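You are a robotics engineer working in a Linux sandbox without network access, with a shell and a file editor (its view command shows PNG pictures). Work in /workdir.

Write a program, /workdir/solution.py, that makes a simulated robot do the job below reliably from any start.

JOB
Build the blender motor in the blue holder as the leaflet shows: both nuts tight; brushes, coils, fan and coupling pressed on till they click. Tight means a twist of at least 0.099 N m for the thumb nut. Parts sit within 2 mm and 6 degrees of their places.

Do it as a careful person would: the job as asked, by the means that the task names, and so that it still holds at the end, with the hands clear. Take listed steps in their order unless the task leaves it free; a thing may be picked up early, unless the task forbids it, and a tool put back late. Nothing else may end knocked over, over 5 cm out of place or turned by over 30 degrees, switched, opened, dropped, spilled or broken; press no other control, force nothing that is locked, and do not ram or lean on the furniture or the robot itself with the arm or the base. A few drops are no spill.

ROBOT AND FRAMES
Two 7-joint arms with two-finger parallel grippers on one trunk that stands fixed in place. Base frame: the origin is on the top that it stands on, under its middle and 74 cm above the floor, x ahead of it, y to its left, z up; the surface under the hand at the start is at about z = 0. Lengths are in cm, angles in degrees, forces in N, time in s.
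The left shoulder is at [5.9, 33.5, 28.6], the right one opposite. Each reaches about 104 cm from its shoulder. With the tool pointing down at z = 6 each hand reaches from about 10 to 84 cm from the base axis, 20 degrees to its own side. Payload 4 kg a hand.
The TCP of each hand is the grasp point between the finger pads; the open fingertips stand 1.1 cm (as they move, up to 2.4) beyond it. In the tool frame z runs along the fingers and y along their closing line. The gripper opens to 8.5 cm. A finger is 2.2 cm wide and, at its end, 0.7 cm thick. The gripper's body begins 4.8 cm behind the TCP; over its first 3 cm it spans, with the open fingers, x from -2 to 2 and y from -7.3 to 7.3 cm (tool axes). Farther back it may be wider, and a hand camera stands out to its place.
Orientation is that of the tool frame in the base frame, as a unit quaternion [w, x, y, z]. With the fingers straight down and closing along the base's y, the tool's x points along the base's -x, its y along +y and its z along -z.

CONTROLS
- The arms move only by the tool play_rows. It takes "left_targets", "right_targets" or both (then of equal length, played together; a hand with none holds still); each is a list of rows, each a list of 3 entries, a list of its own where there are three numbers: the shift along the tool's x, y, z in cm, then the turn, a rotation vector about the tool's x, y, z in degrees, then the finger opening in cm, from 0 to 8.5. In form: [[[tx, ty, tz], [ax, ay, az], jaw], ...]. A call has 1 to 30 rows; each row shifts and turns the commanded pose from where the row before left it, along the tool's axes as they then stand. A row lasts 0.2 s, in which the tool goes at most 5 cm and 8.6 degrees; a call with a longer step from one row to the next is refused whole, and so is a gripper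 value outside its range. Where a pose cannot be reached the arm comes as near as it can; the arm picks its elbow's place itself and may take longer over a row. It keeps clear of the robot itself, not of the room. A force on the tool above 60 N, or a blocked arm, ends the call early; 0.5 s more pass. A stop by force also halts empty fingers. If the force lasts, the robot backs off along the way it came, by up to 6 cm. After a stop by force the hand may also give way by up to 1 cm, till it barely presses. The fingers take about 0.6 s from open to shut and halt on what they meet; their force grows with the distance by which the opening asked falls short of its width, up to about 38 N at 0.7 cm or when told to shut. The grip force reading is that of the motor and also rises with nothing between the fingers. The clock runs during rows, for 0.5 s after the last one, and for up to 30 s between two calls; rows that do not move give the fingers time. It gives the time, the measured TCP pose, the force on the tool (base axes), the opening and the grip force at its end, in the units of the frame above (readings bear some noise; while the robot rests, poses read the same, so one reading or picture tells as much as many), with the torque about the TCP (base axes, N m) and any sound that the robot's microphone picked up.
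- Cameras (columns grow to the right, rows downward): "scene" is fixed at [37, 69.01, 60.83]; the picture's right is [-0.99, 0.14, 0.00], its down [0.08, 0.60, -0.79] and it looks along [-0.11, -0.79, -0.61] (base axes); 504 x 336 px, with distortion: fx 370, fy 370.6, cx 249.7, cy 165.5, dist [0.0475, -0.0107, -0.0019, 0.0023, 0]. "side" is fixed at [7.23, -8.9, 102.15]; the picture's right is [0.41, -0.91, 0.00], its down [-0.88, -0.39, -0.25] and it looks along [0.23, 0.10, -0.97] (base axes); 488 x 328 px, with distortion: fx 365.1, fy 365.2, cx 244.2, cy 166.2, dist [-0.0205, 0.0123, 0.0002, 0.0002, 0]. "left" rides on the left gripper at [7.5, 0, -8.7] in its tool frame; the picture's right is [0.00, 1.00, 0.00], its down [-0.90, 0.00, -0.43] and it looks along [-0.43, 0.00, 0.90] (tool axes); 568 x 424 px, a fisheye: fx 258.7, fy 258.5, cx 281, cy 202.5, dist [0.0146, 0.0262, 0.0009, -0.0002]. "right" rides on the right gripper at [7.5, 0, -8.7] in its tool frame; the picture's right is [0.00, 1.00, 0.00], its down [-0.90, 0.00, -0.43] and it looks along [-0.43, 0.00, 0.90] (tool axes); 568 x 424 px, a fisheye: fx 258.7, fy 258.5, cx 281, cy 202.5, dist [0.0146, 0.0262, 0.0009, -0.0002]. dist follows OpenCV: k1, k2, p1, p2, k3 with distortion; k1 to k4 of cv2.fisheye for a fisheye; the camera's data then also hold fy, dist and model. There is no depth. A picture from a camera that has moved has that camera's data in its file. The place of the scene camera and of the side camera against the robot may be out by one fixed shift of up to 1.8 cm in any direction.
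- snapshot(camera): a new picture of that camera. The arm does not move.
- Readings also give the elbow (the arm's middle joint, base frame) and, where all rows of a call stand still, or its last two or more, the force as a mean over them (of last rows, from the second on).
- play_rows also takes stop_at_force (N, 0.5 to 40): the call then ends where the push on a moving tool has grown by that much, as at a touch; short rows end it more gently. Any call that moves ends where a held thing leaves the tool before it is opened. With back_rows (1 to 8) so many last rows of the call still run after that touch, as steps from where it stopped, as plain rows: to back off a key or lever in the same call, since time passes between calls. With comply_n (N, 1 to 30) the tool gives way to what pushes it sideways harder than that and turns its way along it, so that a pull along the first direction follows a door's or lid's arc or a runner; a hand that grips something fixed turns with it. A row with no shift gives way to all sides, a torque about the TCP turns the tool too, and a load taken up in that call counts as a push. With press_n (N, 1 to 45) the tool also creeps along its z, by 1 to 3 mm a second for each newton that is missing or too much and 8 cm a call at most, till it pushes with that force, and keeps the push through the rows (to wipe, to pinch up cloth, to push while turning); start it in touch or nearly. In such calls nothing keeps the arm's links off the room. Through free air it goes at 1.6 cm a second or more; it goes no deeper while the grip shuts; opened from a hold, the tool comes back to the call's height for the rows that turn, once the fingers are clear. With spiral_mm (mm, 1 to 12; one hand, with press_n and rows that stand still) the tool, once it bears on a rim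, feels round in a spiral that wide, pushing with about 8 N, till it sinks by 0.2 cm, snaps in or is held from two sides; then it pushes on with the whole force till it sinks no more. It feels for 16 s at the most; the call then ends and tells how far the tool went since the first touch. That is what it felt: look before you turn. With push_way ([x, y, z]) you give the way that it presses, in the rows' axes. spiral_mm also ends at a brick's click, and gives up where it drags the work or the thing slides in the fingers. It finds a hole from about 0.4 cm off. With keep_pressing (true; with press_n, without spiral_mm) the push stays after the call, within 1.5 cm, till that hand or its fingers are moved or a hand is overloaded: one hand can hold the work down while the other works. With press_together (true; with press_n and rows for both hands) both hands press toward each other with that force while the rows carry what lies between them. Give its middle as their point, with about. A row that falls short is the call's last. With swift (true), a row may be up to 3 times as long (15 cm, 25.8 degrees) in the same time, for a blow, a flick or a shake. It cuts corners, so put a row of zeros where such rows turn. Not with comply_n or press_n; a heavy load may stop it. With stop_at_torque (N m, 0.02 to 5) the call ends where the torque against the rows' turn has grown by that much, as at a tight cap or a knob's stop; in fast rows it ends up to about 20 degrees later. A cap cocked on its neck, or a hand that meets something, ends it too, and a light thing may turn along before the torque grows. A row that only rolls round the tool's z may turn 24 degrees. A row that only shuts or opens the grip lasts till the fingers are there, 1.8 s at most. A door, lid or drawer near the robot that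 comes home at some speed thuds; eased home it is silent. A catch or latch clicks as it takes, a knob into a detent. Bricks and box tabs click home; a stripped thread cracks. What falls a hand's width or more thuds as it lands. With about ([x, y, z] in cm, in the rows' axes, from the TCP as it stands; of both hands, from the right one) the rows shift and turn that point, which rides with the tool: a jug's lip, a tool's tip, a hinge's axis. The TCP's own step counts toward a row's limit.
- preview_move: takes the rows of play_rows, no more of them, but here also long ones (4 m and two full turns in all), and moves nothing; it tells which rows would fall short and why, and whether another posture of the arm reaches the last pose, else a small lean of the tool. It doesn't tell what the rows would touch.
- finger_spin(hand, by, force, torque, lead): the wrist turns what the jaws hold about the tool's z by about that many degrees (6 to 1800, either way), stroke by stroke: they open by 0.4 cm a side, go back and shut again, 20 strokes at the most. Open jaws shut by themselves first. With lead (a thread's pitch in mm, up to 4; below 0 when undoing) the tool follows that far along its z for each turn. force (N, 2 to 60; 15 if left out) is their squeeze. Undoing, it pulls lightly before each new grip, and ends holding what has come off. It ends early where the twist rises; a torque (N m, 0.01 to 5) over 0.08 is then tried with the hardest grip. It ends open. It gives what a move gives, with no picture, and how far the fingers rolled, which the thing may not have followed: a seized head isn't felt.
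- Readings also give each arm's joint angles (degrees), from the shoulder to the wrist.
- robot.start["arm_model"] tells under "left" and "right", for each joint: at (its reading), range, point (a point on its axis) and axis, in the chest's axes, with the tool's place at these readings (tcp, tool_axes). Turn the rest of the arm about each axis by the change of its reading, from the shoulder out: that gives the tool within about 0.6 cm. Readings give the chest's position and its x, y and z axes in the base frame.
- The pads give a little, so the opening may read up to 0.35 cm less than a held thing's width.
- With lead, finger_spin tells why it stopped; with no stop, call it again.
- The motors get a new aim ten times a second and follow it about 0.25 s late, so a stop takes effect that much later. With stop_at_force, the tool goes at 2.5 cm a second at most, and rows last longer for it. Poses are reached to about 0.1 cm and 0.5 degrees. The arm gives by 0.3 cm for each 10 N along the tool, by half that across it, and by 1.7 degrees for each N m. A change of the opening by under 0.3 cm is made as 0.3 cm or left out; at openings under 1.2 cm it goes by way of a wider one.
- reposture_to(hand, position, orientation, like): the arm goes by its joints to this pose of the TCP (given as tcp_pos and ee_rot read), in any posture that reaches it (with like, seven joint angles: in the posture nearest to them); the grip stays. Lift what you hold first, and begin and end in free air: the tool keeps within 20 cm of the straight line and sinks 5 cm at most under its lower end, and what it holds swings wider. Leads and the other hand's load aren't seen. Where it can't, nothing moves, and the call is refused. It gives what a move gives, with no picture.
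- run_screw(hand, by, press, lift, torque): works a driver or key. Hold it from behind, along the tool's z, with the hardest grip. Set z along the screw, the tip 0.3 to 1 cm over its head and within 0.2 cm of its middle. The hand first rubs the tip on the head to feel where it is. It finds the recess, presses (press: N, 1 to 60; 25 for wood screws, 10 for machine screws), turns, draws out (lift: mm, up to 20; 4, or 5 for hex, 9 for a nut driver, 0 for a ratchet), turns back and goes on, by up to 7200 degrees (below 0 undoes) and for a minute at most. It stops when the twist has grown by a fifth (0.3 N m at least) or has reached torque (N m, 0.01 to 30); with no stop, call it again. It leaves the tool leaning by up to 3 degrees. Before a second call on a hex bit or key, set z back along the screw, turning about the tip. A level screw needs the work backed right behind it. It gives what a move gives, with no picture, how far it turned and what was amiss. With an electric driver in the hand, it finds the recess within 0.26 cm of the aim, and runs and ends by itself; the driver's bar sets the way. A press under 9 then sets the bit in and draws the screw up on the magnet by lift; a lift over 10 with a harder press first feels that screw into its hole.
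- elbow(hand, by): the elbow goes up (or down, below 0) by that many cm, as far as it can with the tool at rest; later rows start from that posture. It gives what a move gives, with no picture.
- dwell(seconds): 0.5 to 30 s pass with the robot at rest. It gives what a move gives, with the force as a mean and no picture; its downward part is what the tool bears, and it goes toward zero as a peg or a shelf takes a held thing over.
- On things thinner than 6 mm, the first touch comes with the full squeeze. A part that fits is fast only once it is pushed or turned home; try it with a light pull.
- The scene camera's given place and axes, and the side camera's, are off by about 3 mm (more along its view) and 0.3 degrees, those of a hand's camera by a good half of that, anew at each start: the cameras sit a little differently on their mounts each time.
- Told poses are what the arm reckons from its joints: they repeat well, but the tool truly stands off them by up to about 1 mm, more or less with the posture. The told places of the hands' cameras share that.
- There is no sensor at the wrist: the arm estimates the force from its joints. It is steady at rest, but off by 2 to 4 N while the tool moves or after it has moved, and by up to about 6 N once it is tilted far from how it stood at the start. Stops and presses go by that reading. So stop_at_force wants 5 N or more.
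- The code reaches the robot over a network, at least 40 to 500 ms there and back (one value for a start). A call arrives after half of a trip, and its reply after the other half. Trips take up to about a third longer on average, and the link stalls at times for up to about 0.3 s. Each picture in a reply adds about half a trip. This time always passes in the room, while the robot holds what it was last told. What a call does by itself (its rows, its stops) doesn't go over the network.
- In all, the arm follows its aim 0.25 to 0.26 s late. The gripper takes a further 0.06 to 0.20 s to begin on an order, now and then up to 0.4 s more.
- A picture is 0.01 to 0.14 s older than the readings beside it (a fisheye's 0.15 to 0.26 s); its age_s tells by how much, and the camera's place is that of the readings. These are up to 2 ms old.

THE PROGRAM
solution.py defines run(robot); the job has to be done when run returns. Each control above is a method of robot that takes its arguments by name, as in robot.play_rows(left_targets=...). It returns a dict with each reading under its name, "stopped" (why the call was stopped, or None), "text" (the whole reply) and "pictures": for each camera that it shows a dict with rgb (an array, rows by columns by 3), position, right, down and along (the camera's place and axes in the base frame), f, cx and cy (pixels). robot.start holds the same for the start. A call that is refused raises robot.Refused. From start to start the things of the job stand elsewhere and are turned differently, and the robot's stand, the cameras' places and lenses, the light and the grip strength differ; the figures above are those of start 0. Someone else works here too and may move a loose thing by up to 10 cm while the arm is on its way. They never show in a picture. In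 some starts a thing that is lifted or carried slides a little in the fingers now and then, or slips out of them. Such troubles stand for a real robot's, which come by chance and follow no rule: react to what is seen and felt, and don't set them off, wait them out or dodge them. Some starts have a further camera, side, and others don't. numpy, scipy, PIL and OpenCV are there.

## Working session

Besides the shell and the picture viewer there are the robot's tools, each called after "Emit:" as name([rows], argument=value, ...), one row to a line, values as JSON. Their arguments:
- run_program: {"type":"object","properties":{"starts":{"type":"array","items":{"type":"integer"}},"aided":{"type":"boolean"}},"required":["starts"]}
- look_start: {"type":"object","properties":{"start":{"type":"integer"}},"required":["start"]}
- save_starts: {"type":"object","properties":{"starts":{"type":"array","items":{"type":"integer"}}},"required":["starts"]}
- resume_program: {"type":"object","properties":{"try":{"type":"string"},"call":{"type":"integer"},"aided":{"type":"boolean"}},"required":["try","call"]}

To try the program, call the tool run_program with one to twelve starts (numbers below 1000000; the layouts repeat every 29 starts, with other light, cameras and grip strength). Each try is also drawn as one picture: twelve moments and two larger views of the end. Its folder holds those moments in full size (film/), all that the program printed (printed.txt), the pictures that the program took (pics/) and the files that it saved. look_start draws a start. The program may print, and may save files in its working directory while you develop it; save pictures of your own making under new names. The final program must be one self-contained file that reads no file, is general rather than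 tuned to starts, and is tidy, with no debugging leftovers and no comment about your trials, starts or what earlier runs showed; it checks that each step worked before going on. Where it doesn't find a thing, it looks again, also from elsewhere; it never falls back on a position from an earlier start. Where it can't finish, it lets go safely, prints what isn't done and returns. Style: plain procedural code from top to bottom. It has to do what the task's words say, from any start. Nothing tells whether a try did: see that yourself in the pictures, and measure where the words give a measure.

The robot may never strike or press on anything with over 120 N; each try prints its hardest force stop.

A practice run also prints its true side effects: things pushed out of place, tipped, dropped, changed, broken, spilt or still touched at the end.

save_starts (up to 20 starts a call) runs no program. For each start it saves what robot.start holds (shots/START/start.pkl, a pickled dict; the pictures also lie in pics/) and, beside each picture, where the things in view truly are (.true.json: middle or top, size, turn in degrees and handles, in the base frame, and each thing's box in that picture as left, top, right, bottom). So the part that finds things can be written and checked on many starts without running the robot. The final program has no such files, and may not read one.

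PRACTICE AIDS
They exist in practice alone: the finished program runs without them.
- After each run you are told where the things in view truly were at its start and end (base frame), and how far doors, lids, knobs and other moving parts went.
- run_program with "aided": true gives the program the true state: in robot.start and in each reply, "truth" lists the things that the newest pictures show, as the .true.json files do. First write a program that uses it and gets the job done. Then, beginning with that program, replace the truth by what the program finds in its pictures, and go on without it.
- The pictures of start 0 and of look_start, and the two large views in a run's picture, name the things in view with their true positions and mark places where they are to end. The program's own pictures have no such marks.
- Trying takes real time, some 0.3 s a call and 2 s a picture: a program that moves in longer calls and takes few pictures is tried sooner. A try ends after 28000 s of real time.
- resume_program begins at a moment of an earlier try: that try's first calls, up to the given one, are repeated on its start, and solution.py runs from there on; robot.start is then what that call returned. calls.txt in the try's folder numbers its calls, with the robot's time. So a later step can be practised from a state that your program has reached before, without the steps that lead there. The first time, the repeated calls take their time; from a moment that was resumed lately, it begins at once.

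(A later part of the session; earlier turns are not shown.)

Emit:
run_program(starts=[375,378,380,383,385,388,390,393,395,398,400,403], aided=true)

```text
start 375: the program ran to its end; ended at 2675 s after 1567 calls; force stops 0; side effects: none; picture: runs/048_start375/film.png
truly, at the start (base frame, cm): wound stator middle [79.5, 3.5, 2.5], turned 180.0 degrees; wound rotor middle [50.8, -9.8, 6.7], turned 176.0 degrees; brush plate middle [69.5, 3.5, 1.3], turned 180.0 degrees; bridge bracket middle [79.5, -6.0, 1.6], turned 180.0 degrees; shaft bearing middle [29.6, 5.6, 0.8], turned -175.0 degrees; long spacer middle [23.1, 4.9, 1.4], turned -175.0 degrees; short spacer middle [16.6, 4.3, 0.9], turned -175.0 degrees; shaft bearing middle [30.1, -0.6, 0.8], turned -175.0 degrees; long spacer middle [23.7, -1.2, 1.4], turned -175.0 degrees; short spacer middle [17.2, -1.8, 0.9], turned -175.0 degrees; thumb nut middle [30.7, -6.8, 1.1], turned -175.0 degrees; carbon brush middle [88.0, -2.7, 0.6], turned -112.0 degrees; choke coil middle [72.2, 8.1, 1.0], turned 55.0 degrees; thumb nut middle [24.3, -7.4, 1.1], turned -175.0 degrees; carbon brush middle [86.1, -14.5, 0.6], turned -31.0 degrees; choke coil middle [22.9, -16.3, 0.6], turned 166.0 degrees
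truly, at the end (base frame, cm): wound stator middle [50.0, 5.1, 4.4], turned 0.0 degrees; wound rotor middle [50.0, 5.0, 6.8], turned -165.0 degrees; brush plate middle [50.1, 5.1, 6.9], turned 180.0 degrees; bridge bracket middle [50.1, 5.1, 8.2], turned 180.0 degrees; shaft bearing middle [50.0, 5.0, 1.5], turned 64.0 degrees; long spacer middle [52.3, 5.0, 2.1], turned 141.0 degrees; short spacer middle [47.8, 5.0, 6.2], turned 146.0 degrees; shaft bearing middle [51.4, -6.4, 1.1], turned -15.0 degrees; long spacer middle [47.8, 5.0, 2.1], turned -169.0 degrees; short spacer middle [52.3, 5.0, 6.2], turned -165.0 degrees; thumb nut middle [30.7, -6.8, 1.1], turned -175.0 degrees; carbon brush middle [50.1, 6.9, 7.4], turned -1.0 degrees; choke coil middle [72.2, 8.1, 1.0], turned 55.0 degrees; thumb nut middle [24.3, -7.4, 1.1], turned -175.0 degrees; carbon brush middle [50.1, 3.2, 7.4], turned 0.0 degrees; choke coil middle [22.9, -16.3, 0.6], turned 166.0 degrees
Trying again, because the fingers did not get hold of the bearing.
Trying again, because the bearing slipped out.
Trying again, because the bearing slipped out.
Trying again, because the long spacer slipped out.
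Trying again, because the short spacer slipped out.
Trying again, because the brush slipped out.
Not done: no bearing was found; the bearing is not fitted; the nut is not fitted; the nut is not fitted; the coil is not fitted; the coil is not fitted; the fan is not fitted; the coupling is not fitted

start 378: the program ran to its end; ended at 3344 s after 1520 calls; force stops 0; side effects: none; picture: runs/048_start378/film.png
truly, at the start (base frame, cm): wound stator middle [85.0, 11.4, 2.5], turned 162.0 degrees; wound rotor middle [51.2, -9.5, 6.7], turned 177.0 degrees; brush plate middle [75.5, 14.5, 1.3], turned 162.0 degrees; bridge bracket middle [82.1, 2.3, 1.6], turned 162.0 degrees; shaft bearing middle [25.6, 13.8, 0.8], turned -157.0 degrees; long spacer middle [19.7, 11.2, 1.4], turned -157.0 degrees; short spacer middle [13.7, 8.6, 0.9], turned -157.0 degrees; shaft bearing middle [28.1, 8.1, 0.8], turned -157.0 degrees; long spacer middle [22.2, 5.5, 1.4], turned -157.0 degrees; short spacer middle [16.2, 2.9, 0.9], turned -157.0 degrees; thumb nut middle [30.6, 2.4, 1.1], turned -157.0 degrees; carbon brush middle [46.2, -15.3, 0.6], turned -144.0 degrees; choke coil middle [74.8, -7.9, 0.6], turned 101.0 degrees; thumb nut middle [24.6, -0.2, 1.1], turned -157.0 degrees; carbon brush middle [40.3, -4.1, 0.6], turned -163.0 degrees; choke coil middle [60.7, 1.6, 0.6], turned -99.0 degrees
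truly, at the end (base frame, cm): wound stator middle [50.0, 5.0, 4.4], turned -180.0 degrees; wound rotor middle [50.0, 5.0, 6.8], turned -166.0 degrees; brush plate middle [50.0, 5.0, 6.9], turned -180.0 degrees; bridge bracket middle [48.9, 5.2, 11.7], turned 178.0 degrees; shaft bearing middle [25.6, 13.8, 0.8], turned -157.0 degrees; long spacer middle [47.8, 5.0, 2.1], turned -167.0 degrees; short spacer middle [47.8, 5.0, 6.2], turned 45.0 degrees; shaft bearing middle [50.0, 5.0, 1.5], turned 149.0 degrees; long spacer middle [52.3, 5.0, 2.1], turned 176.0 degrees; short spacer middle [52.3, 5.0, 6.2], turned 180.0 degrees; thumb nut middle [30.6, 2.4, 1.1], turned -157.0 degrees; carbon brush middle [50.0, 3.2, 7.4], turned 0.0 degrees; choke coil middle [74.8, -7.9, 0.6], turned 101.0 degrees; thumb nut middle [24.6, -0.2, 1.1], turned -157.0 degrees; carbon brush middle [50.0, 6.9, 7.4], turned 0.0 degrees; choke coil middle [60.7, 1.6, 0.6], turned -99.0 degrees
Trying again, because the long spacer slipped out.
Trying again, because the stator slipped out.
Trying again, because the short spacer slipped out.
Trying again, because the bridge slipped out.
Not done: no bridge was found; the bridge is not fitted; the bearing is not fitted; the nut is not fitted; the nut is not fitted; the coil is not fitted; the coil is not fitted; the fan is not fitted; the coupling is not fitted

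start 380: the program ran to its end; ended at 912 s after 532 calls; force stops 0; side effects: mo block tipped; picture: runs/048_start380/film.png
truly, at the start (base frame, cm): wound stator middle [18.6, -21.3, 2.5], turned 12.0 degrees; wound rotor middle [46.0, 2.7, 6.7], turned -3.0 degrees; brush plate middle [28.4, -19.3, 1.3], turned 12.0 degrees; bridge bracket middle [16.7, -12.0, 1.6], turned 12.0 degrees; shaft bearing middle [63.3, -13.4, 0.8], turned -2.0 degrees; long spacer middle [69.8, -13.6, 1.4], turned -2.0 degrees; short spacer middle [76.3, -13.8, 0.9], turned -2.0 degrees; shaft bearing middle [63.5, -7.2, 0.8], turned -2.0 degrees; long spacer middle [70.0, -7.4, 1.4], turned -2.0 degrees; short spacer middle [76.5, -7.6, 0.9], turned -2.0 degrees; thumb nut middle [63.7, -1.0, 1.1], turned -2.0 degrees; carbon brush middle [48.9, -22.8, 0.6], turned 102.0 degrees; choke coil middle [91.0, -7.8, 0.6], turned -54.0 degrees; thumb nut middle [70.2, -1.2, 1.1], turned -2.0 degrees; carbon brush middle [54.1, -5.4, 0.6], turned 26.0 degrees; choke coil middle [36.8, 8.7, 0.6], turned 62.0 degrees
truly, at the end (base frame, cm): wound stator middle [45.0, -9.9, 4.4], turned -180.0 degrees; wound rotor middle [69.0, -31.8, 1.4], turned 180.0 degrees; brush plate middle [28.4, -19.3, 1.3], turned 12.0 degrees; bridge bracket middle [16.7, -12.0, 1.6], turned 12.0 degrees; shaft bearing middle [45.0, -10.0, 1.5], turned -14.0 degrees; long spacer middle [47.3, -10.0, 2.1], turned 35.0 degrees; shaft bearing middle [63.5, -7.2, 0.8], turned -2.0 degrees; long spacer middle [42.7, -10.0, 2.1], turned 8.0 degrees; thumb nut middle [63.7, -1.0, 1.1], turned -2.0 degrees; carbon brush middle [48.9, -22.8, 0.6], turned 102.0 degrees; choke coil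 middle [91.0, -7.8, 0.6], turned -54.0 degrees; thumb nut middle [70.2, -1.2, 1.1], turned -2.0 degrees; carbon brush middle [54.9, -5.4, 0.6], turned 27.0 degrees; choke coil middle [36.8, 8.7, 0.6], turned 62.0 degrees; cooling fan middle [26.5, -10.0, 0.9], turned 12.0 degrees; star coupling middle [76.7, -1.4, 1.3], turned -2.0 degrees
Trying again, because the bearing slipped out.
Trying again, because the short spacer slipped out.
Trying again, because the rotor slipped out.
Trying again, because the stand is not where it was.
Trying again, because the stand is not where it was.
Trying again, because the stand is not where it was.
Trying again, because the stand is not where it was.
Trying again, because the stand is not where it was.
Not done: the stand is not where it was; the rotor is not fitted; the plate is not fitted; the brush is not fitted; the brush is not fitted; the bridge is not fitted; the bearing is not fitted; the nut is not fitted; the nut is not fitted; the coil is not fitted; the coil is not fitted; the fan is not fitted; the coupling is not fitted

start 383: the program ran to its end; ended at 3418 s after 1527 calls; force stops 0; side effects: none; picture: runs/048_start383/film.png
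truly, at the start (base frame, cm): wound stator middle [87.3, 17.9, 2.5], turned 162.0 degrees; wound rotor middle [54.1, -0.4, 6.7], turned -180.0 degrees; brush plate middle [77.8, 21.0, 1.3], turned 162.0 degrees; bridge bracket middle [84.4, 8.8, 1.6], turned 162.0 degrees; shaft bearing middle [31.3, 20.3, 0.8], turned -177.0 degrees; long spacer middle [24.8, 20.0, 1.4], turned -177.0 degrees; short spacer middle [18.3, 19.6, 0.9], turned -177.0 degrees; shaft bearing middle [31.7, 14.1, 0.8], turned -177.0 degrees; long spacer middle [25.2, 13.8, 1.4], turned -177.0 degrees; short spacer middle [18.7, 13.4, 0.9], turned -177.0 degrees; thumb nut middle [32.0, 7.9, 1.1], turned -177.0 degrees; carbon brush middle [44.3, 23.8, 0.6], turned 162.0 degrees; choke coil middle [66.9, -10.8, 0.6], turned 41.0 degrees; thumb nut middle [25.5, 7.6, 1.1], turned -177.0 degrees; carbon brush middle [42.8, 18.6, 0.6], turned 90.0 degrees; choke coil middle [77.9, 14.3, 1.0], turned 134.0 degrees
truly, at the end (base frame, cm): wound stator middle [55.0, 10.0, 4.4], turned 0.0 degrees; wound rotor middle [55.1, 10.0, 6.8], turned -161.0 degrees; brush plate middle [55.1, 10.0, 6.9], turned 0.0 degrees; bridge bracket middle [55.1, 10.0, 8.2], turned 180.0 degrees; shaft bearing middle [55.1, 10.0, 9.4], turned 180.0 degrees; long spacer middle [52.8, 10.0, 2.1], turned 111.0 degrees; short spacer middle [57.3, 10.0, 6.2], turned 46.0 degrees; shaft bearing middle [55.1, 10.0, 1.5], turned 136.0 degrees; long spacer middle [57.3, 10.0, 2.1], turned 175.0 degrees; short spacer middle [52.8, 10.0, 6.2], turned 148.0 degrees; thumb nut middle [52.8, 10.0, 9.7], turned 99.0 degrees; carbon brush middle [55.1, 11.8, 7.4], turned 0.0 degrees; choke coil middle [55.0, 7.8, 9.5],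 turned -31.0 degrees; thumb nut middle [57.3, 10.0, 9.7], turned 72.0 degrees; carbon brush middle [55.1, 8.1, 7.4], turned 0.0 degrees; choke coil middle [55.1, 12.1, 9.5], turned 30.0 degrees
Trying again, because the long spacer slipped out.
Trying again, because the long spacer slipped out.
Trying again, because the stator slipped out.
Trying again, because the short spacer slipped out.
Trying again, because the short spacer slipped out.
Trying again, because the rotor slipped out.
Trying again, because the fingers did not get hold of the rotor.
Trying again, because the plate slipped out.
Trying again, because the nut slipped out.
Trying again, because the coil slipped out.
The motor is built.

start 385: the program ran to its end; ended at 3125 s after 1526 calls; force stops 0; side effects: none; picture: runs/048_start385/film.png
truly, at the start (base frame, cm): wound stator middle [80.5, 17.8, 2.5], turned 174.0 degrees; wound rotor middle [51.1, -0.9, 6.7], turned -179.0 degrees; brush plate middle [70.6, 18.8, 1.3], turned 174.0 degrees; bridge bracket middle [79.6, 8.4, 1.6], turned 174.0 degrees; shaft bearing middle [24.8, 13.6, 0.8], turned -156.0 degrees; long spacer middle [18.9, 10.9, 1.4], turned -156.0 degrees; short spacer middle [12.9, 8.3, 0.9], turned -156.0 degrees; shaft bearing middle [27.3, 7.9, 0.8], turned -156.0 degrees; long spacer middle [21.4, 5.3, 1.4], turned -156.0 degrees; short spacer middle [15.4, 2.6, 0.9], turned -156.0 degrees; thumb nut middle [29.8, 2.2, 1.1], turned -156.0 degrees; carbon brush middle [22.3, 10.2, 1.0], turned -160.0 degrees; choke coil middle [73.8, 15.3, 1.0], turned -114.0 degrees; thumb nut middle [23.9, -0.4, 1.1], turned -156.0 degrees; carbon brush middle [41.1, 15.0, 0.6], turned 125.0 degrees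; choke coil middle [17.0, -6.8, 1.0], turned -9.0 degrees
truly, at the end (base frame, cm): wound stator middle [50.0, 10.0, 4.4], turned 180.0 degrees; wound rotor middle [50.0, 10.0, 6.8], turned -131.0 degrees; brush plate middle [50.0, 10.0, 6.9], turned 180.0 degrees; bridge bracket middle [50.0, 10.0, 8.2], turned 0.0 degrees; shaft bearing middle [50.0, 10.0, 9.4], turned -180.0 degrees; shaft bearing middle [50.0, 10.0, 1.5], turned 150.0 degrees; long spacer middle [52.2, 9.9, 2.1], turned 172.0 degrees; short spacer middle [52.2, 10.0, 6.2], turned 180.0 degrees; thumb nut middle [52.3, 10.0, 9.7], turned 105.0 degrees; carbon brush middle [50.0, 8.1, 7.4], turned 0.0 degrees; choke coil middle [50.0, 12.1, 9.5], turned 31.0 degrees; thumb nut middle [47.8, 10.0, 9.7], turned 64.0 degrees; carbon brush middle [50.1, 11.8, 7.4], turned 180.0 degrees; choke coil middle [50.0, 7.8, 9.5], turned 30.0 degrees; cooling fan middle [50.0, 10.0, 11.4], turned 150.0 degrees; star coupling middle [50.0, 10.0, 12.9], turned -113.0 degrees
Trying again, because the rotor slipped out.
Trying again, because the bridge slipped out.
Trying again, because the bearing slipped out.
Trying again, because the nut slipped out.
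Trying again, because the coupling slipped out.
Trying again, because the coupling slipped out.
The motor is built.

start 388: the program ran to its end; ended at 3591 s after 1627 calls; force stops 0; side effects: none; picture: runs/048_start388/film.png
truly, at the start (base frame, cm): wound stator middle [19.0, -8.7, 2.5], turned -1.0 degrees; wound rotor middle [49.7, 7.9, 6.7], turned -2.0 degrees; brush plate middle [29.0, -8.8, 1.3], turned -1.0 degrees; bridge bracket middle [19.1, 0.8, 1.6], turned -1.0 degrees; shaft bearing middle [62.3, -13.7, 0.8], turned -16.0 degrees; long spacer middle [68.6, -15.5, 1.4], turned -16.0 degrees; short spacer middle [74.8, -17.3, 0.9], turned -16.0 degrees; shaft bearing middle [64.0, -7.7, 0.8], turned -16.0 degrees; long spacer middle [70.3, -9.5, 1.4], turned -16.0 degrees; short spacer middle [76.5, -11.3, 0.9], turned -16.0 degrees; thumb nut middle [65.8, -1.7, 1.1], turned -16.0 degrees; carbon brush middle [28.1, 25.1, 0.6], turned 63.0 degrees; choke coil middle [26.2, 5.2, 1.4], turned -105.0 degrees; thumb nut middle [72.0, -3.5, 1.1], turned -16.0 degrees; carbon brush middle [69.8, 7.4, 0.6], turned -95.0 degrees; choke coil middle [52.3, 1.5, 0.6], turned -1.0 degrees
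truly, at the end (base frame, cm): wound stator middle [50.1, -5.0, 4.4], turned -1.0 degrees; wound rotor middle [50.0, -5.0, 6.8], turned -14.0 degrees; brush plate middle [50.1, -5.0, 6.9], turned 179.0 degrees; bridge bracket middle [50.1, -5.0, 8.2], turned 179.0 degrees; shaft bearing middle [50.0, -5.0, 9.4], turned -1.0 degrees; long spacer middle [52.3, -5.1, 2.1], turned -4.0 degrees; short spacer middle [52.3, -5.1, 6.2], turned 59.0 degrees; shaft bearing middle [50.0, -5.0, 1.5], turned -47.0 degrees; long spacer middle [47.8, -5.0, 2.1], turned 6.0 degrees; short spacer middle [47.8, -4.9, 6.2], turned 30.0 degrees; thumb nut middle [47.8, -4.9, 9.7], turned -101.0 degrees; carbon brush middle [50.1, -3.2, 7.4], turned -1.0 degrees; choke coil middle [50.1, -2.9, 9.5], turned 17.0 degrees; thumb nut middle [52.3, -5.1, 9.7], turned 38.0 degrees; carbon brush middle [50.0, -6.9, 7.4], turned -1.0 degrees; choke coil middle [50.0, -7.2, 9.5], turned -14.0 degrees
Trying again, because the stator slipped out.
Trying again, because the rotor slipped out.
Trying again, because the fingers did not get hold of the rotor.
Trying again, because the fingers did not get hold of the rotor.
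Trying again, because the bearing slipped out.
Trying again, because the nut slipped out.
Trying again, because the coupling slipped out.
The motor is built.

start 390: the program ran to its end; ended at 3858 s after 1758 calls; force stops 0; side effects: none; picture: runs/048_start390/film.png
truly, at the start (base frame, cm): wound stator middle [84.1, 9.0, 2.5], turned -179.0 degrees; wound rotor middle [53.8, 2.3, 6.7], turned 180.0 degrees; brush plate middle [74.1, 8.8, 1.3], turned -179.0 degrees; bridge bracket middle [84.4, -0.5, 1.6], turned -179.0 degrees; shaft bearing middle [37.0, 10.2, 0.8], turned 180.0 degrees; long spacer middle [30.5, 10.2, 1.4], turned -180.0 degrees; short spacer middle [24.0, 10.2, 0.9], turned -180.0 degrees; shaft bearing middle [37.0, 4.0, 0.8], turned 180.0 degrees; long spacer middle [30.5, 4.0, 1.4], turned -180.0 degrees; short spacer middle [24.0, 4.0, 0.9], turned -180.0 degrees; thumb nut middle [37.0, -2.2, 1.1], turned -180.0 degrees; carbon brush middle [62.5, 21.4, 0.6], turned 75.0 degrees; choke coil middle [28.3, -10.0, 0.6], turned -13.0 degrees; thumb nut middle [30.5, -2.2, 1.1], turned -180.0 degrees; carbon brush middle [49.2, 13.3, 1.2], turned 143.0 degrees; choke coil middle [20.3, -12.4, 0.6], turned -179.0 degrees
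truly, at the end (base frame, cm): wound stator middle [55.0, 10.0, 4.4], turned -1.0 degrees; wound rotor middle [55.0, 10.0, 6.8], turned -174.0 degrees; brush plate middle [55.0, 10.0, 6.9], turned 179.0 degrees; bridge bracket middle [55.1, 10.0, 8.2], turned 179.0 degrees; shaft bearing middle [55.0, 10.0, 1.5], turned 119.0 degrees; long spacer middle [52.8, 10.1, 2.1], turned -152.0 degrees; short spacer middle [52.8, 10.0, 6.2], turned -170.0 degrees; shaft bearing middle [55.0, 10.0, 9.4], turned -122.0 degrees; long spacer middle [57.3, 10.0, 2.1], turned 169.0 degrees; short spacer middle [57.3, 9.9, 6.2], turned 2.0 degrees; thumb nut middle [52.8, 10.1, 9.7], turned -173.0 degrees; carbon brush middle [55.1, 11.8, 7.4], turned -2.0 degrees; choke coil middle [55.0, 7.8, 9.5], turned 0.0 degrees; thumb nut middle [57.3, 10.0, 9.7], turned 179.0 degrees; carbon brush middle [55.0, 8.1, 7.4], turned 179.0 degrees; choke coil middle [55.1, 12.1, 9.5], turned 11.0 degrees
Trying again, because the bearing slipped out.
Trying again, because the long spacer slipped out.
Trying again, because the stator slipped out.
Trying again, because the short spacer slipped out.
Trying again, because the rotor slipped out.
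Trying again, because the nut slipped out.
Trying again, because the coil slipped out.
Trying again, because there is no way to take the coil.
Trying again, because there is no way to take the coil.
Trying again, because there is no way to take the coil.
Trying again, because the coupling slipped out.
The motor is built.

start 393: the program ran to its end; ended at 3038 s after 1588 calls; force stops 0; side effects: none; picture: runs/048_start393/film.png
truly, at the start (base frame, cm): wound stator middle [78.6, 4.6, 2.5], turned -177.0 degrees; wound rotor middle [50.1, -6.7, 6.7], turned 158.0 degrees; brush plate middle [68.6, 4.1, 1.3], turned -177.0 degrees; bridge bracket middle [79.1, -4.9, 1.6], turned -177.0 degrees; shaft bearing middle [31.1, 6.7, 0.8], turned 164.0 degrees; long spacer middle [24.9, 8.6, 1.4], turned 164.0 degrees; short spacer middle [18.6, 10.4, 0.9], turned 164.0 degrees; shaft bearing middle [29.3, 0.8, 0.8], turned 164.0 degrees; long spacer middle [23.1, 2.6, 1.4], turned 164.0 degrees; short spacer middle [16.9, 4.5, 0.9], turned 164.0 degrees; thumb nut middle [27.6, -5.2, 1.1], turned 164.0 degrees; carbon brush middle [92.0, 7.2, 0.6], turned -7.0 degrees; choke coil middle [23.6, -3.4, 1.0], turned 149.0 degrees; thumb nut middle [21.4, -3.3, 1.1], turned 164.0 degrees; carbon brush middle [34.5, -16.4, 0.6], turned 41.0 degrees; choke coil middle [52.9, -18.7, 0.6], turned -99.0 degrees
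truly, at the end (base frame, cm): wound stator middle [50.0, 5.0, 4.4], turned -180.0 degrees; wound rotor middle [50.0, 4.9, 6.8], turned 164.0 degrees; brush plate middle [50.0, 4.9, 6.9], turned 180.0 degrees; bridge bracket middle [50.0, 4.9, 8.2], turned -180.0 degrees; shaft bearing middle [50.0, 4.9, 1.5], turned 120.0 degrees; long spacer middle [47.8, 5.0, 2.1], turned 135.0 degrees; shaft bearing middle [50.1, 4.9, 9.4], turned 120.0 degrees; long spacer middle [52.3, 5.0, 2.1], turned 136.0 degrees; short spacer middle [52.3, 5.0, 6.2], turned 176.0 degrees; thumb nut middle [47.8, 5.0, 9.7], turned 151.0 degrees; carbon brush middle [50.0, 6.8, 7.4], turned 180.0 degrees; choke coil middle [50.0, 7.1, 9.5], turned 105.0 degrees; thumb nut middle [52.3, 5.0, 9.7], turned 128.0 degrees; carbon brush middle [50.0, 3.1, 7.4], turned 180.0 degrees; choke coil middle [50.0, 2.8, 9.5], turned -9.0 degrees; cooling fan middle [50.0, 4.9, 11.4], turned 120.0 degrees
Trying again, because the short spacer slipped out.
Trying again, because the short spacer is not where it was.
Trying again, because the brush slipped out.
Trying again, because the brush slipped out.
Trying again, because the bearing slipped out.
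Trying again, because the fan slipped out.
Trying again, because the coupling slipped out.
The motor is built.

start 395: the program ran to its end; ended at 3648 s after 1852 calls; force stops 0; side effects: none; picture: runs/048_start395/film.png
truly, at the start (base frame, cm): wound stator middle [87.8, 15.6, 2.5], turned 162.0 degrees; wound rotor middle [53.8, -1.7, 6.7], turned -180.0 degrees; brush plate middle [78.3, 18.7, 1.3], turned 162.0 degrees; bridge bracket middle [84.8, 6.6, 1.6], turned 162.0 degrees; shaft bearing middle [31.5, 17.3, 0.8], turned -166.0 degrees; long spacer middle [25.1, 15.7, 1.4], turned -166.0 degrees; short spacer middle [18.8, 14.1, 0.9], turned -166.0 degrees; shaft bearing middle [32.9, 11.2, 0.8], turned -166.0 degrees; long spacer middle [26.6, 9.7, 1.4], turned -166.0 degrees; short spacer middle [20.3, 8.1, 0.9], turned -166.0 degrees; thumb nut middle [34.4, 5.2, 1.1], turned -166.0 degrees; carbon brush middle [41.6, -9.6, 0.6], turned -117.0 degrees; choke coil middle [34.3, -13.4, 0.6], turned 43.0 degrees; thumb nut middle [28.1, 3.7, 1.1], turned -166.0 degrees; carbon brush middle [47.8, 7.5, 0.8], turned 157.0 degrees; choke coil middle [55.6, 3.3, 0.6], turned -7.0 degrees
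truly, at the end (base frame, cm): wound stator middle [55.1, 9.9, 4.4], turned -180.0 degrees; wound rotor middle [55.0, 10.0, 6.8], turned -140.0 degrees; brush plate middle [55.1, 9.9, 6.9], turned 180.0 degrees; bridge bracket middle [55.1, 9.9, 8.2], turned 180.0 degrees; shaft bearing middle [55.0, 9.9, 9.4], turned 179.0 degrees; long spacer middle [57.3, 10.0, 2.1], turned 169.0 degrees; short spacer middle [57.3, 10.0, 6.2], turned -166.0 degrees; shaft bearing middle [55.0, 10.0, 1.5], turned 151.0 degrees; carbon brush middle [55.1, 8.1, 7.4], turned 0.0 degrees; choke coil middle [55.1, 12.1, 9.5], turned 17.0 degrees; thumb nut middle [57.3, 10.0, 9.7], turned 83.0 degrees; carbon brush middle [55.1, 11.8, 7.4], turned 180.0 degrees; choke coil middle [55.0, 7.8, 9.5], turned -130.0 degrees; cooling fan middle [55.0, 10.0, 11.4], turned -150.0 degrees; star coupling middle [55.0, 10.0, 12.9], turned 165.0 degrees
Trying again, because the long spacer slipped out.
Trying again, because the rotor slipped out.
Trying again, because the brush slipped out.
Trying again, because the bridge slipped out.
Trying again, because the fingers did not get hold of the bridge.
Trying again, because the coil slipped out.
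Trying again, because the fan slipped out.
The motor is built.

start 398: the program ran to its end; ended at 2931 s after 1347 calls; force stops 0; side effects: none; picture: runs/048_start398/film.png
truly, at the start (base frame, cm): wound stator middle [80.1, 2.5, 2.5], turned -176.0 degrees; wound rotor middle [49.6, -10.3, 6.7], turned -162.0 degrees; brush plate middle [70.1, 1.7, 1.3], turned -176.0 degrees; bridge bracket middle [80.8, -7.0, 1.6], turned -176.0 degrees; shaft bearing middle [28.6, 0.8, 0.8], turned -175.0 degrees; long spacer middle [22.1, 0.2, 1.4], turned -175.0 degrees; short spacer middle [15.7, -0.4, 0.9], turned -175.0 degrees; shaft bearing middle [29.2, -5.4, 0.8], turned -175.0 degrees; long spacer middle [22.7, -6.0, 1.4], turned -175.0 degrees; short spacer middle [16.2, -6.6, 0.9], turned -175.0 degrees; thumb nut middle [29.7, -11.6, 1.1], turned -175.0 degrees; carbon brush middle [59.2, 1.6, 0.6], turned -114.0 degrees; choke coil middle [50.9, 17.8, 0.6], turned 80.0 degrees; thumb nut middle [23.3, -12.2, 1.1], turned -175.0 degrees; carbon brush middle [44.0, 22.6, 0.6], turned -111.0 degrees; choke coil middle [25.2, -13.1, 1.0], turned 90.0 degrees
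truly, at the end (base frame, cm): wound stator middle [50.0, 5.0, 4.4], turned 0.0 degrees; wound rotor middle [50.0, 5.0, 6.8], turned -151.0 degrees; brush plate middle [50.0, 5.0, 6.9], turned 180.0 degrees; bridge bracket middle [50.0, 5.0, 8.2], turned 180.0 degrees; shaft bearing middle [50.0, 5.0, 1.5], turned 136.0 degrees; long spacer middle [52.3, 5.0, 2.1], turned -180.0 degrees; short spacer middle [52.3, 5.0, 6.2], turned -149.0 degrees; shaft bearing middle [50.0, 5.0, 9.4], turned -136.0 degrees; long spacer middle [47.8, 5.0, 2.1], turned -145.0 degrees; short spacer middle [47.8, 5.0, 6.2], turned -179.0 degrees; thumb nut middle [52.3, 5.0, 9.7], turned -168.0 degrees; carbon brush middle [50.0, 6.8, 7.4], turned 0.0 degrees; choke coil middle [50.0, 7.1, 9.5], turned 73.0 degrees; thumb nut middle [47.8, 5.0, 9.7], turned 161.0 degrees; carbon brush middle [50.0, 3.1, 7.4], turned 0.0 degrees; choke coil middle [50.0, 2.8, 9.5], turned -15.0 degrees
Trying again, because the long spacer is not where it was.
Trying again, because the stator slipped out.
Trying again, because the fan slipped out.
The motor is built.

start 400: the program ran to its end; ended at 4485 s after 2395 calls; force stops 0; side effects: none; picture: runs/048_start400/film.png
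truly, at the start (base frame, cm): wound stator middle [20.4, 30.4, 2.5], turned -77.0 degrees; wound rotor middle [35.9, 0.2, 6.7], turned -84.0 degrees; brush plate middle [22.6, 20.6, 1.3], turned -77.0 degrees; bridge bracket middle [29.7, 32.4, 1.6], turned -77.0 degrees; shaft bearing middle [20.8, -26.1, 0.8], turned -63.0 degrees; long spacer middle [23.7, -31.9, 1.4], turned -63.0 degrees; short spacer middle [26.7, -37.7, 0.9], turned -63.0 degrees; shaft bearing middle [26.3, -23.3, 0.8], turned -63.0 degrees; long spacer middle [29.3, -29.1, 1.4], turned -63.0 degrees; short spacer middle [32.2, -34.8, 0.9], turned -63.0 degrees; thumb nut middle [31.8, -20.4, 1.1], turned -63.0 degrees; carbon brush middle [47.6, 21.1, 0.6], turned 144.0 degrees; choke coil middle [27.2, 16.8, 1.0], turned 64.0 degrees; thumb nut middle [34.8, -26.2, 1.1], turned -63.0 degrees; carbon brush middle [15.4, 7.3, 0.6], turned 39.0 degrees; choke coil middle [45.1, -6.5, 0.6], turned -169.0 degrees
truly, at the end (base frame, cm): wound stator middle [25.0, 0.0, 4.4], turned 89.0 degrees; wound rotor middle [25.0, 0.0, 6.8], turned -53.0 degrees; brush plate middle [25.0, 0.0, 6.9], turned 89.0 degrees; bridge bracket middle [25.1, 0.0, 8.2], turned 89.0 degrees; shaft bearing middle [25.0, 0.0, 9.4], turned -62.0 degrees; long spacer middle [25.1, 2.2, 2.1], turned -74.0 degrees; short spacer middle [25.1, 2.2, 6.2], turned 165.0 degrees; shaft bearing middle [25.0, 0.0, 1.5], turned -59.0 degrees; long spacer middle [25.0, -2.2, 2.1], turned -71.0 degrees; short spacer middle [25.0, -2.2, 6.2], turned 14.0 degrees; thumb nut middle [25.0, -2.3, 9.7], turned -132.0 degrees; carbon brush middle [26.9, 0.0, 7.4], turned 89.0 degrees; choke coil middle [27.2, 0.0, 9.5], turned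 -85.0 degrees; thumb nut middle [25.1, 2.2, 9.7], turned -146.0 degrees; carbon brush middle [23.2, 0.0, 7.4], turned 89.0 degrees; choke coil middle [22.9, 0.0, 9.5], turned -46.0 degrees
Trying again, because the stator slipped out.
Trying again, because the rotor slipped out.
Trying again, because the brush is not where it was.
Trying again, because the fan slipped out.
Trying again, because the coupling slipped out.
The motor is built.

start 403: the program ran to its end; ended at 997 s after 441 calls; force stops 0; side effects: none; picture: runs/048_start403/film.png
truly, at the start (base frame, cm): wound stator middle [25.7, 27.3, 2.5], turned -94.0 degrees; wound rotor middle [36.6, -4.6, 6.7], turned -92.0 degrees; brush plate middle [25.0, 17.4, 1.3], turned -94.0 degrees; bridge bracket middle [35.2, 26.7, 1.6], turned -94.0 degrees; shaft bearing middle [23.8, -25.5, 0.8], turned -88.0 degrees; long spacer middle [24.0, -32.0, 1.4], turned -88.0 degrees; short spacer middle [24.2, -38.5, 0.9], turned -88.0 degrees; shaft bearing middle [30.0, -25.3, 0.8], turned -88.0 degrees; long spacer middle [30.2, -31.8, 1.4], turned -88.0 degrees; short spacer middle [30.4, -38.3, 0.9], turned -88.0 degrees; thumb nut middle [36.2, -25.1, 1.1], turned -88.0 degrees; carbon brush middle [4.9, 8.0, 0.6], turned 131.0 degrees; choke coil middle [34.1, -31.7, 1.0], turned -113.0 degrees; thumb nut middle [36.4, -31.6, 1.1], turned -88.0 degrees; carbon brush middle [24.8, 19.3, 2.1], turned 121.0 degrees; choke coil middle [5.8, -14.8, 0.6], turned 81.0 degrees
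truly, at the end (base frame, cm): wound stator middle [25.7, 27.3, 2.5], turned -94.0 degrees; wound rotor middle [36.6, -4.6, 6.7], turned -92.0 degrees; brush plate middle [25.0, 17.4, 1.3], turned -94.0 degrees; bridge bracket middle [35.2, 26.7, 1.6], turned -94.0 degrees; shaft bearing middle [20.0, -5.0, 1.5], turned -90.0 degrees; long spacer middle [24.0, -32.0, 1.4], turned -88.0 degrees; short spacer middle [27.0, -13.9, 0.5], turned -120.0 degrees; shaft bearing middle [30.0, -25.3, 0.8], turned -88.0 degrees; long spacer middle [20.0, -7.3, 2.1], turned -44.0 degrees; short spacer middle [30.4, -38.3, 0.9], turned -88.0 degrees; thumb nut middle [36.2, -25.1, 1.1], turned -88.0 degrees; carbon brush middle [4.9, 8.0, 0.6], turned 131.0 degrees; choke coil middle [34.1, -31.7, 1.0], turned -113.0 degrees; thumb nut middle [36.4, -31.6, 1.1], turned -88.0 degrees; carbon brush middle [24.8, 19.3, 2.1], turned 121.0 degrees; choke coil middle [5.8, -14.8, 0.6], turned 81.0 degrees
Trying again, because the long spacer slipped out.
Trying again, because there is no way to take the long spacer.
Trying again, because there is no way to take the long spacer.
Trying again, because there is no way to take the long spacer.
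Trying again, because there is no way to take the long spacer.
Trying again, because there is no way to take the long spacer.
Not done: there is no way to take the long spacer; the long spacer is not fitted; the stator is not fitted; the short spacer is not fitted; the short spacer is not fitted; the rotor is not fitted; the plate is not fitted; the brush is not fitted; the brush is not fitted; the bridge is not fitted; the bearing is not fitted; the nut is not fitted; the nut is not fitted; the coil is not fitted; the coil is not fitted; the fan is not fitted; the coupling is not fitted
```

```bash
cd /workdir/dev && ls && cat k.sh f.sh rs.sh fin.sh mk.sh; wc -l m*.py
```

```text
all.py
an.py
b1.py
b2.py
b3.py
b4.py
b5.py
b6.py
b7.py
b8.py
ba.py
br.sh
c1.py
c10.py
c2.py
c3.py
c4.py
c5.py
c6.py
c7.py
c8.py
c9.py
d_log.py
dbg.py
e1.py
e2.py
e3.py
e4.py
e5.py
ends.py
ex1.py
ex2.py
ex3.py
ex4.py
ex5.py
ex6.py
f.sh
f1.py
f2.py
f3.py
f4.py
f5.py
f6.py
f7.py
fin.sh
g.sh
k.sh
k1.py
kin0.py
leaf.py
lg.sh
lib0.py
lint.py
m1_geom.py
m2_shapes.py
m3_parts.py
m4_fit.py
m5_arm.py
m6_find.py
m7_grasp.py
m8_look.py
m9_job.py
mk.sh
mount11.npy
p1.py
p2.py
p3.py
r1.py
r2.py
r3.py
r4.py
rs.sh
s.sh
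sub.py
t1.py
t10.py
t11.py
t12.py
t13.py
t2.py
t3.py
t4.py
t5.py
t6.py
t7.py
t8.py
t9.py
v.py
x1.py
x2.py
x_drag.py
x_drop.py
x_res.py
#!/bin/bash
# k.sh run width lines : key lines
grep "^=== step\|^truth\|^plan.*(\|^left\|^inspect\|^turned\|TROUBLE\|DROP\|^forget\|heard" ../runs/$1/log.txt | sed 's/array(//g; s/.push_way.: \[[^]]*\]//; s/the commanded.*heard/heard/; s/  */ /g' | sed -n "/${4:-.}/,\$p" | cut -c1-${2:-150} | head -${3:-60}
#!/bin/bash
# f.sh run 'sed range' width
grep -v "\. view" ../runs/$1/log.txt | sed -n "$2" | grep -v "^   ?\|^vantage\|^outline\|wider\|^slid" | sed 's/stopped in row . (.* hand): the force on the tool changed.*/TOUCH/; s/stopped in row/STOP/; s/the commanded pose.*//; s/.push_way.: \[[^]]*\]//; s/array(//g; s/stop_at_force/saf/; s/  */ /g; s/\[ /[/g; s/ \]/]/g; s/ t[0-9]* / /; s/^ \. //' | cut -c1-${3:-120}
#!/bin/bash
printf "RESUME, COUNT = '/workdir/runs/$1/world$2.pkl', ${3:-1}\n" > /tmp/res.py; ./mk.sh /tmp/res.py x_res.py
#!/bin/bash
cd /workdir/dev; cat m[1-9]_*.py | grep -v '#dbg$' | python3 -c "import sys; print(sys.stdin.read().rstrip())" > /tmp/final.py; python3 -m py_compile /tmp/final.py && cp /tmp/final.py ../solution.py
#!/bin/bash
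# usage: mk.sh extra files...
cd /workdir/dev; cat m1_geom.py m2_shapes.py m3_parts.py m4_fit.py m5_arm.py $(ls m[6-9]_*.py 2>/dev/null) d_log.py "$@" > ../solution.py; python3 -m py_compile ../solution.py
    97 m1_geom.py
   121 m2_shapes.py
   140 m3_parts.py
   119 m4_fit.py
   344 m5_arm.py
   349 m6_find.py
   219 m7_grasp.py
   174 m8_look.py
   419 m9_job.py
  1982 total
```

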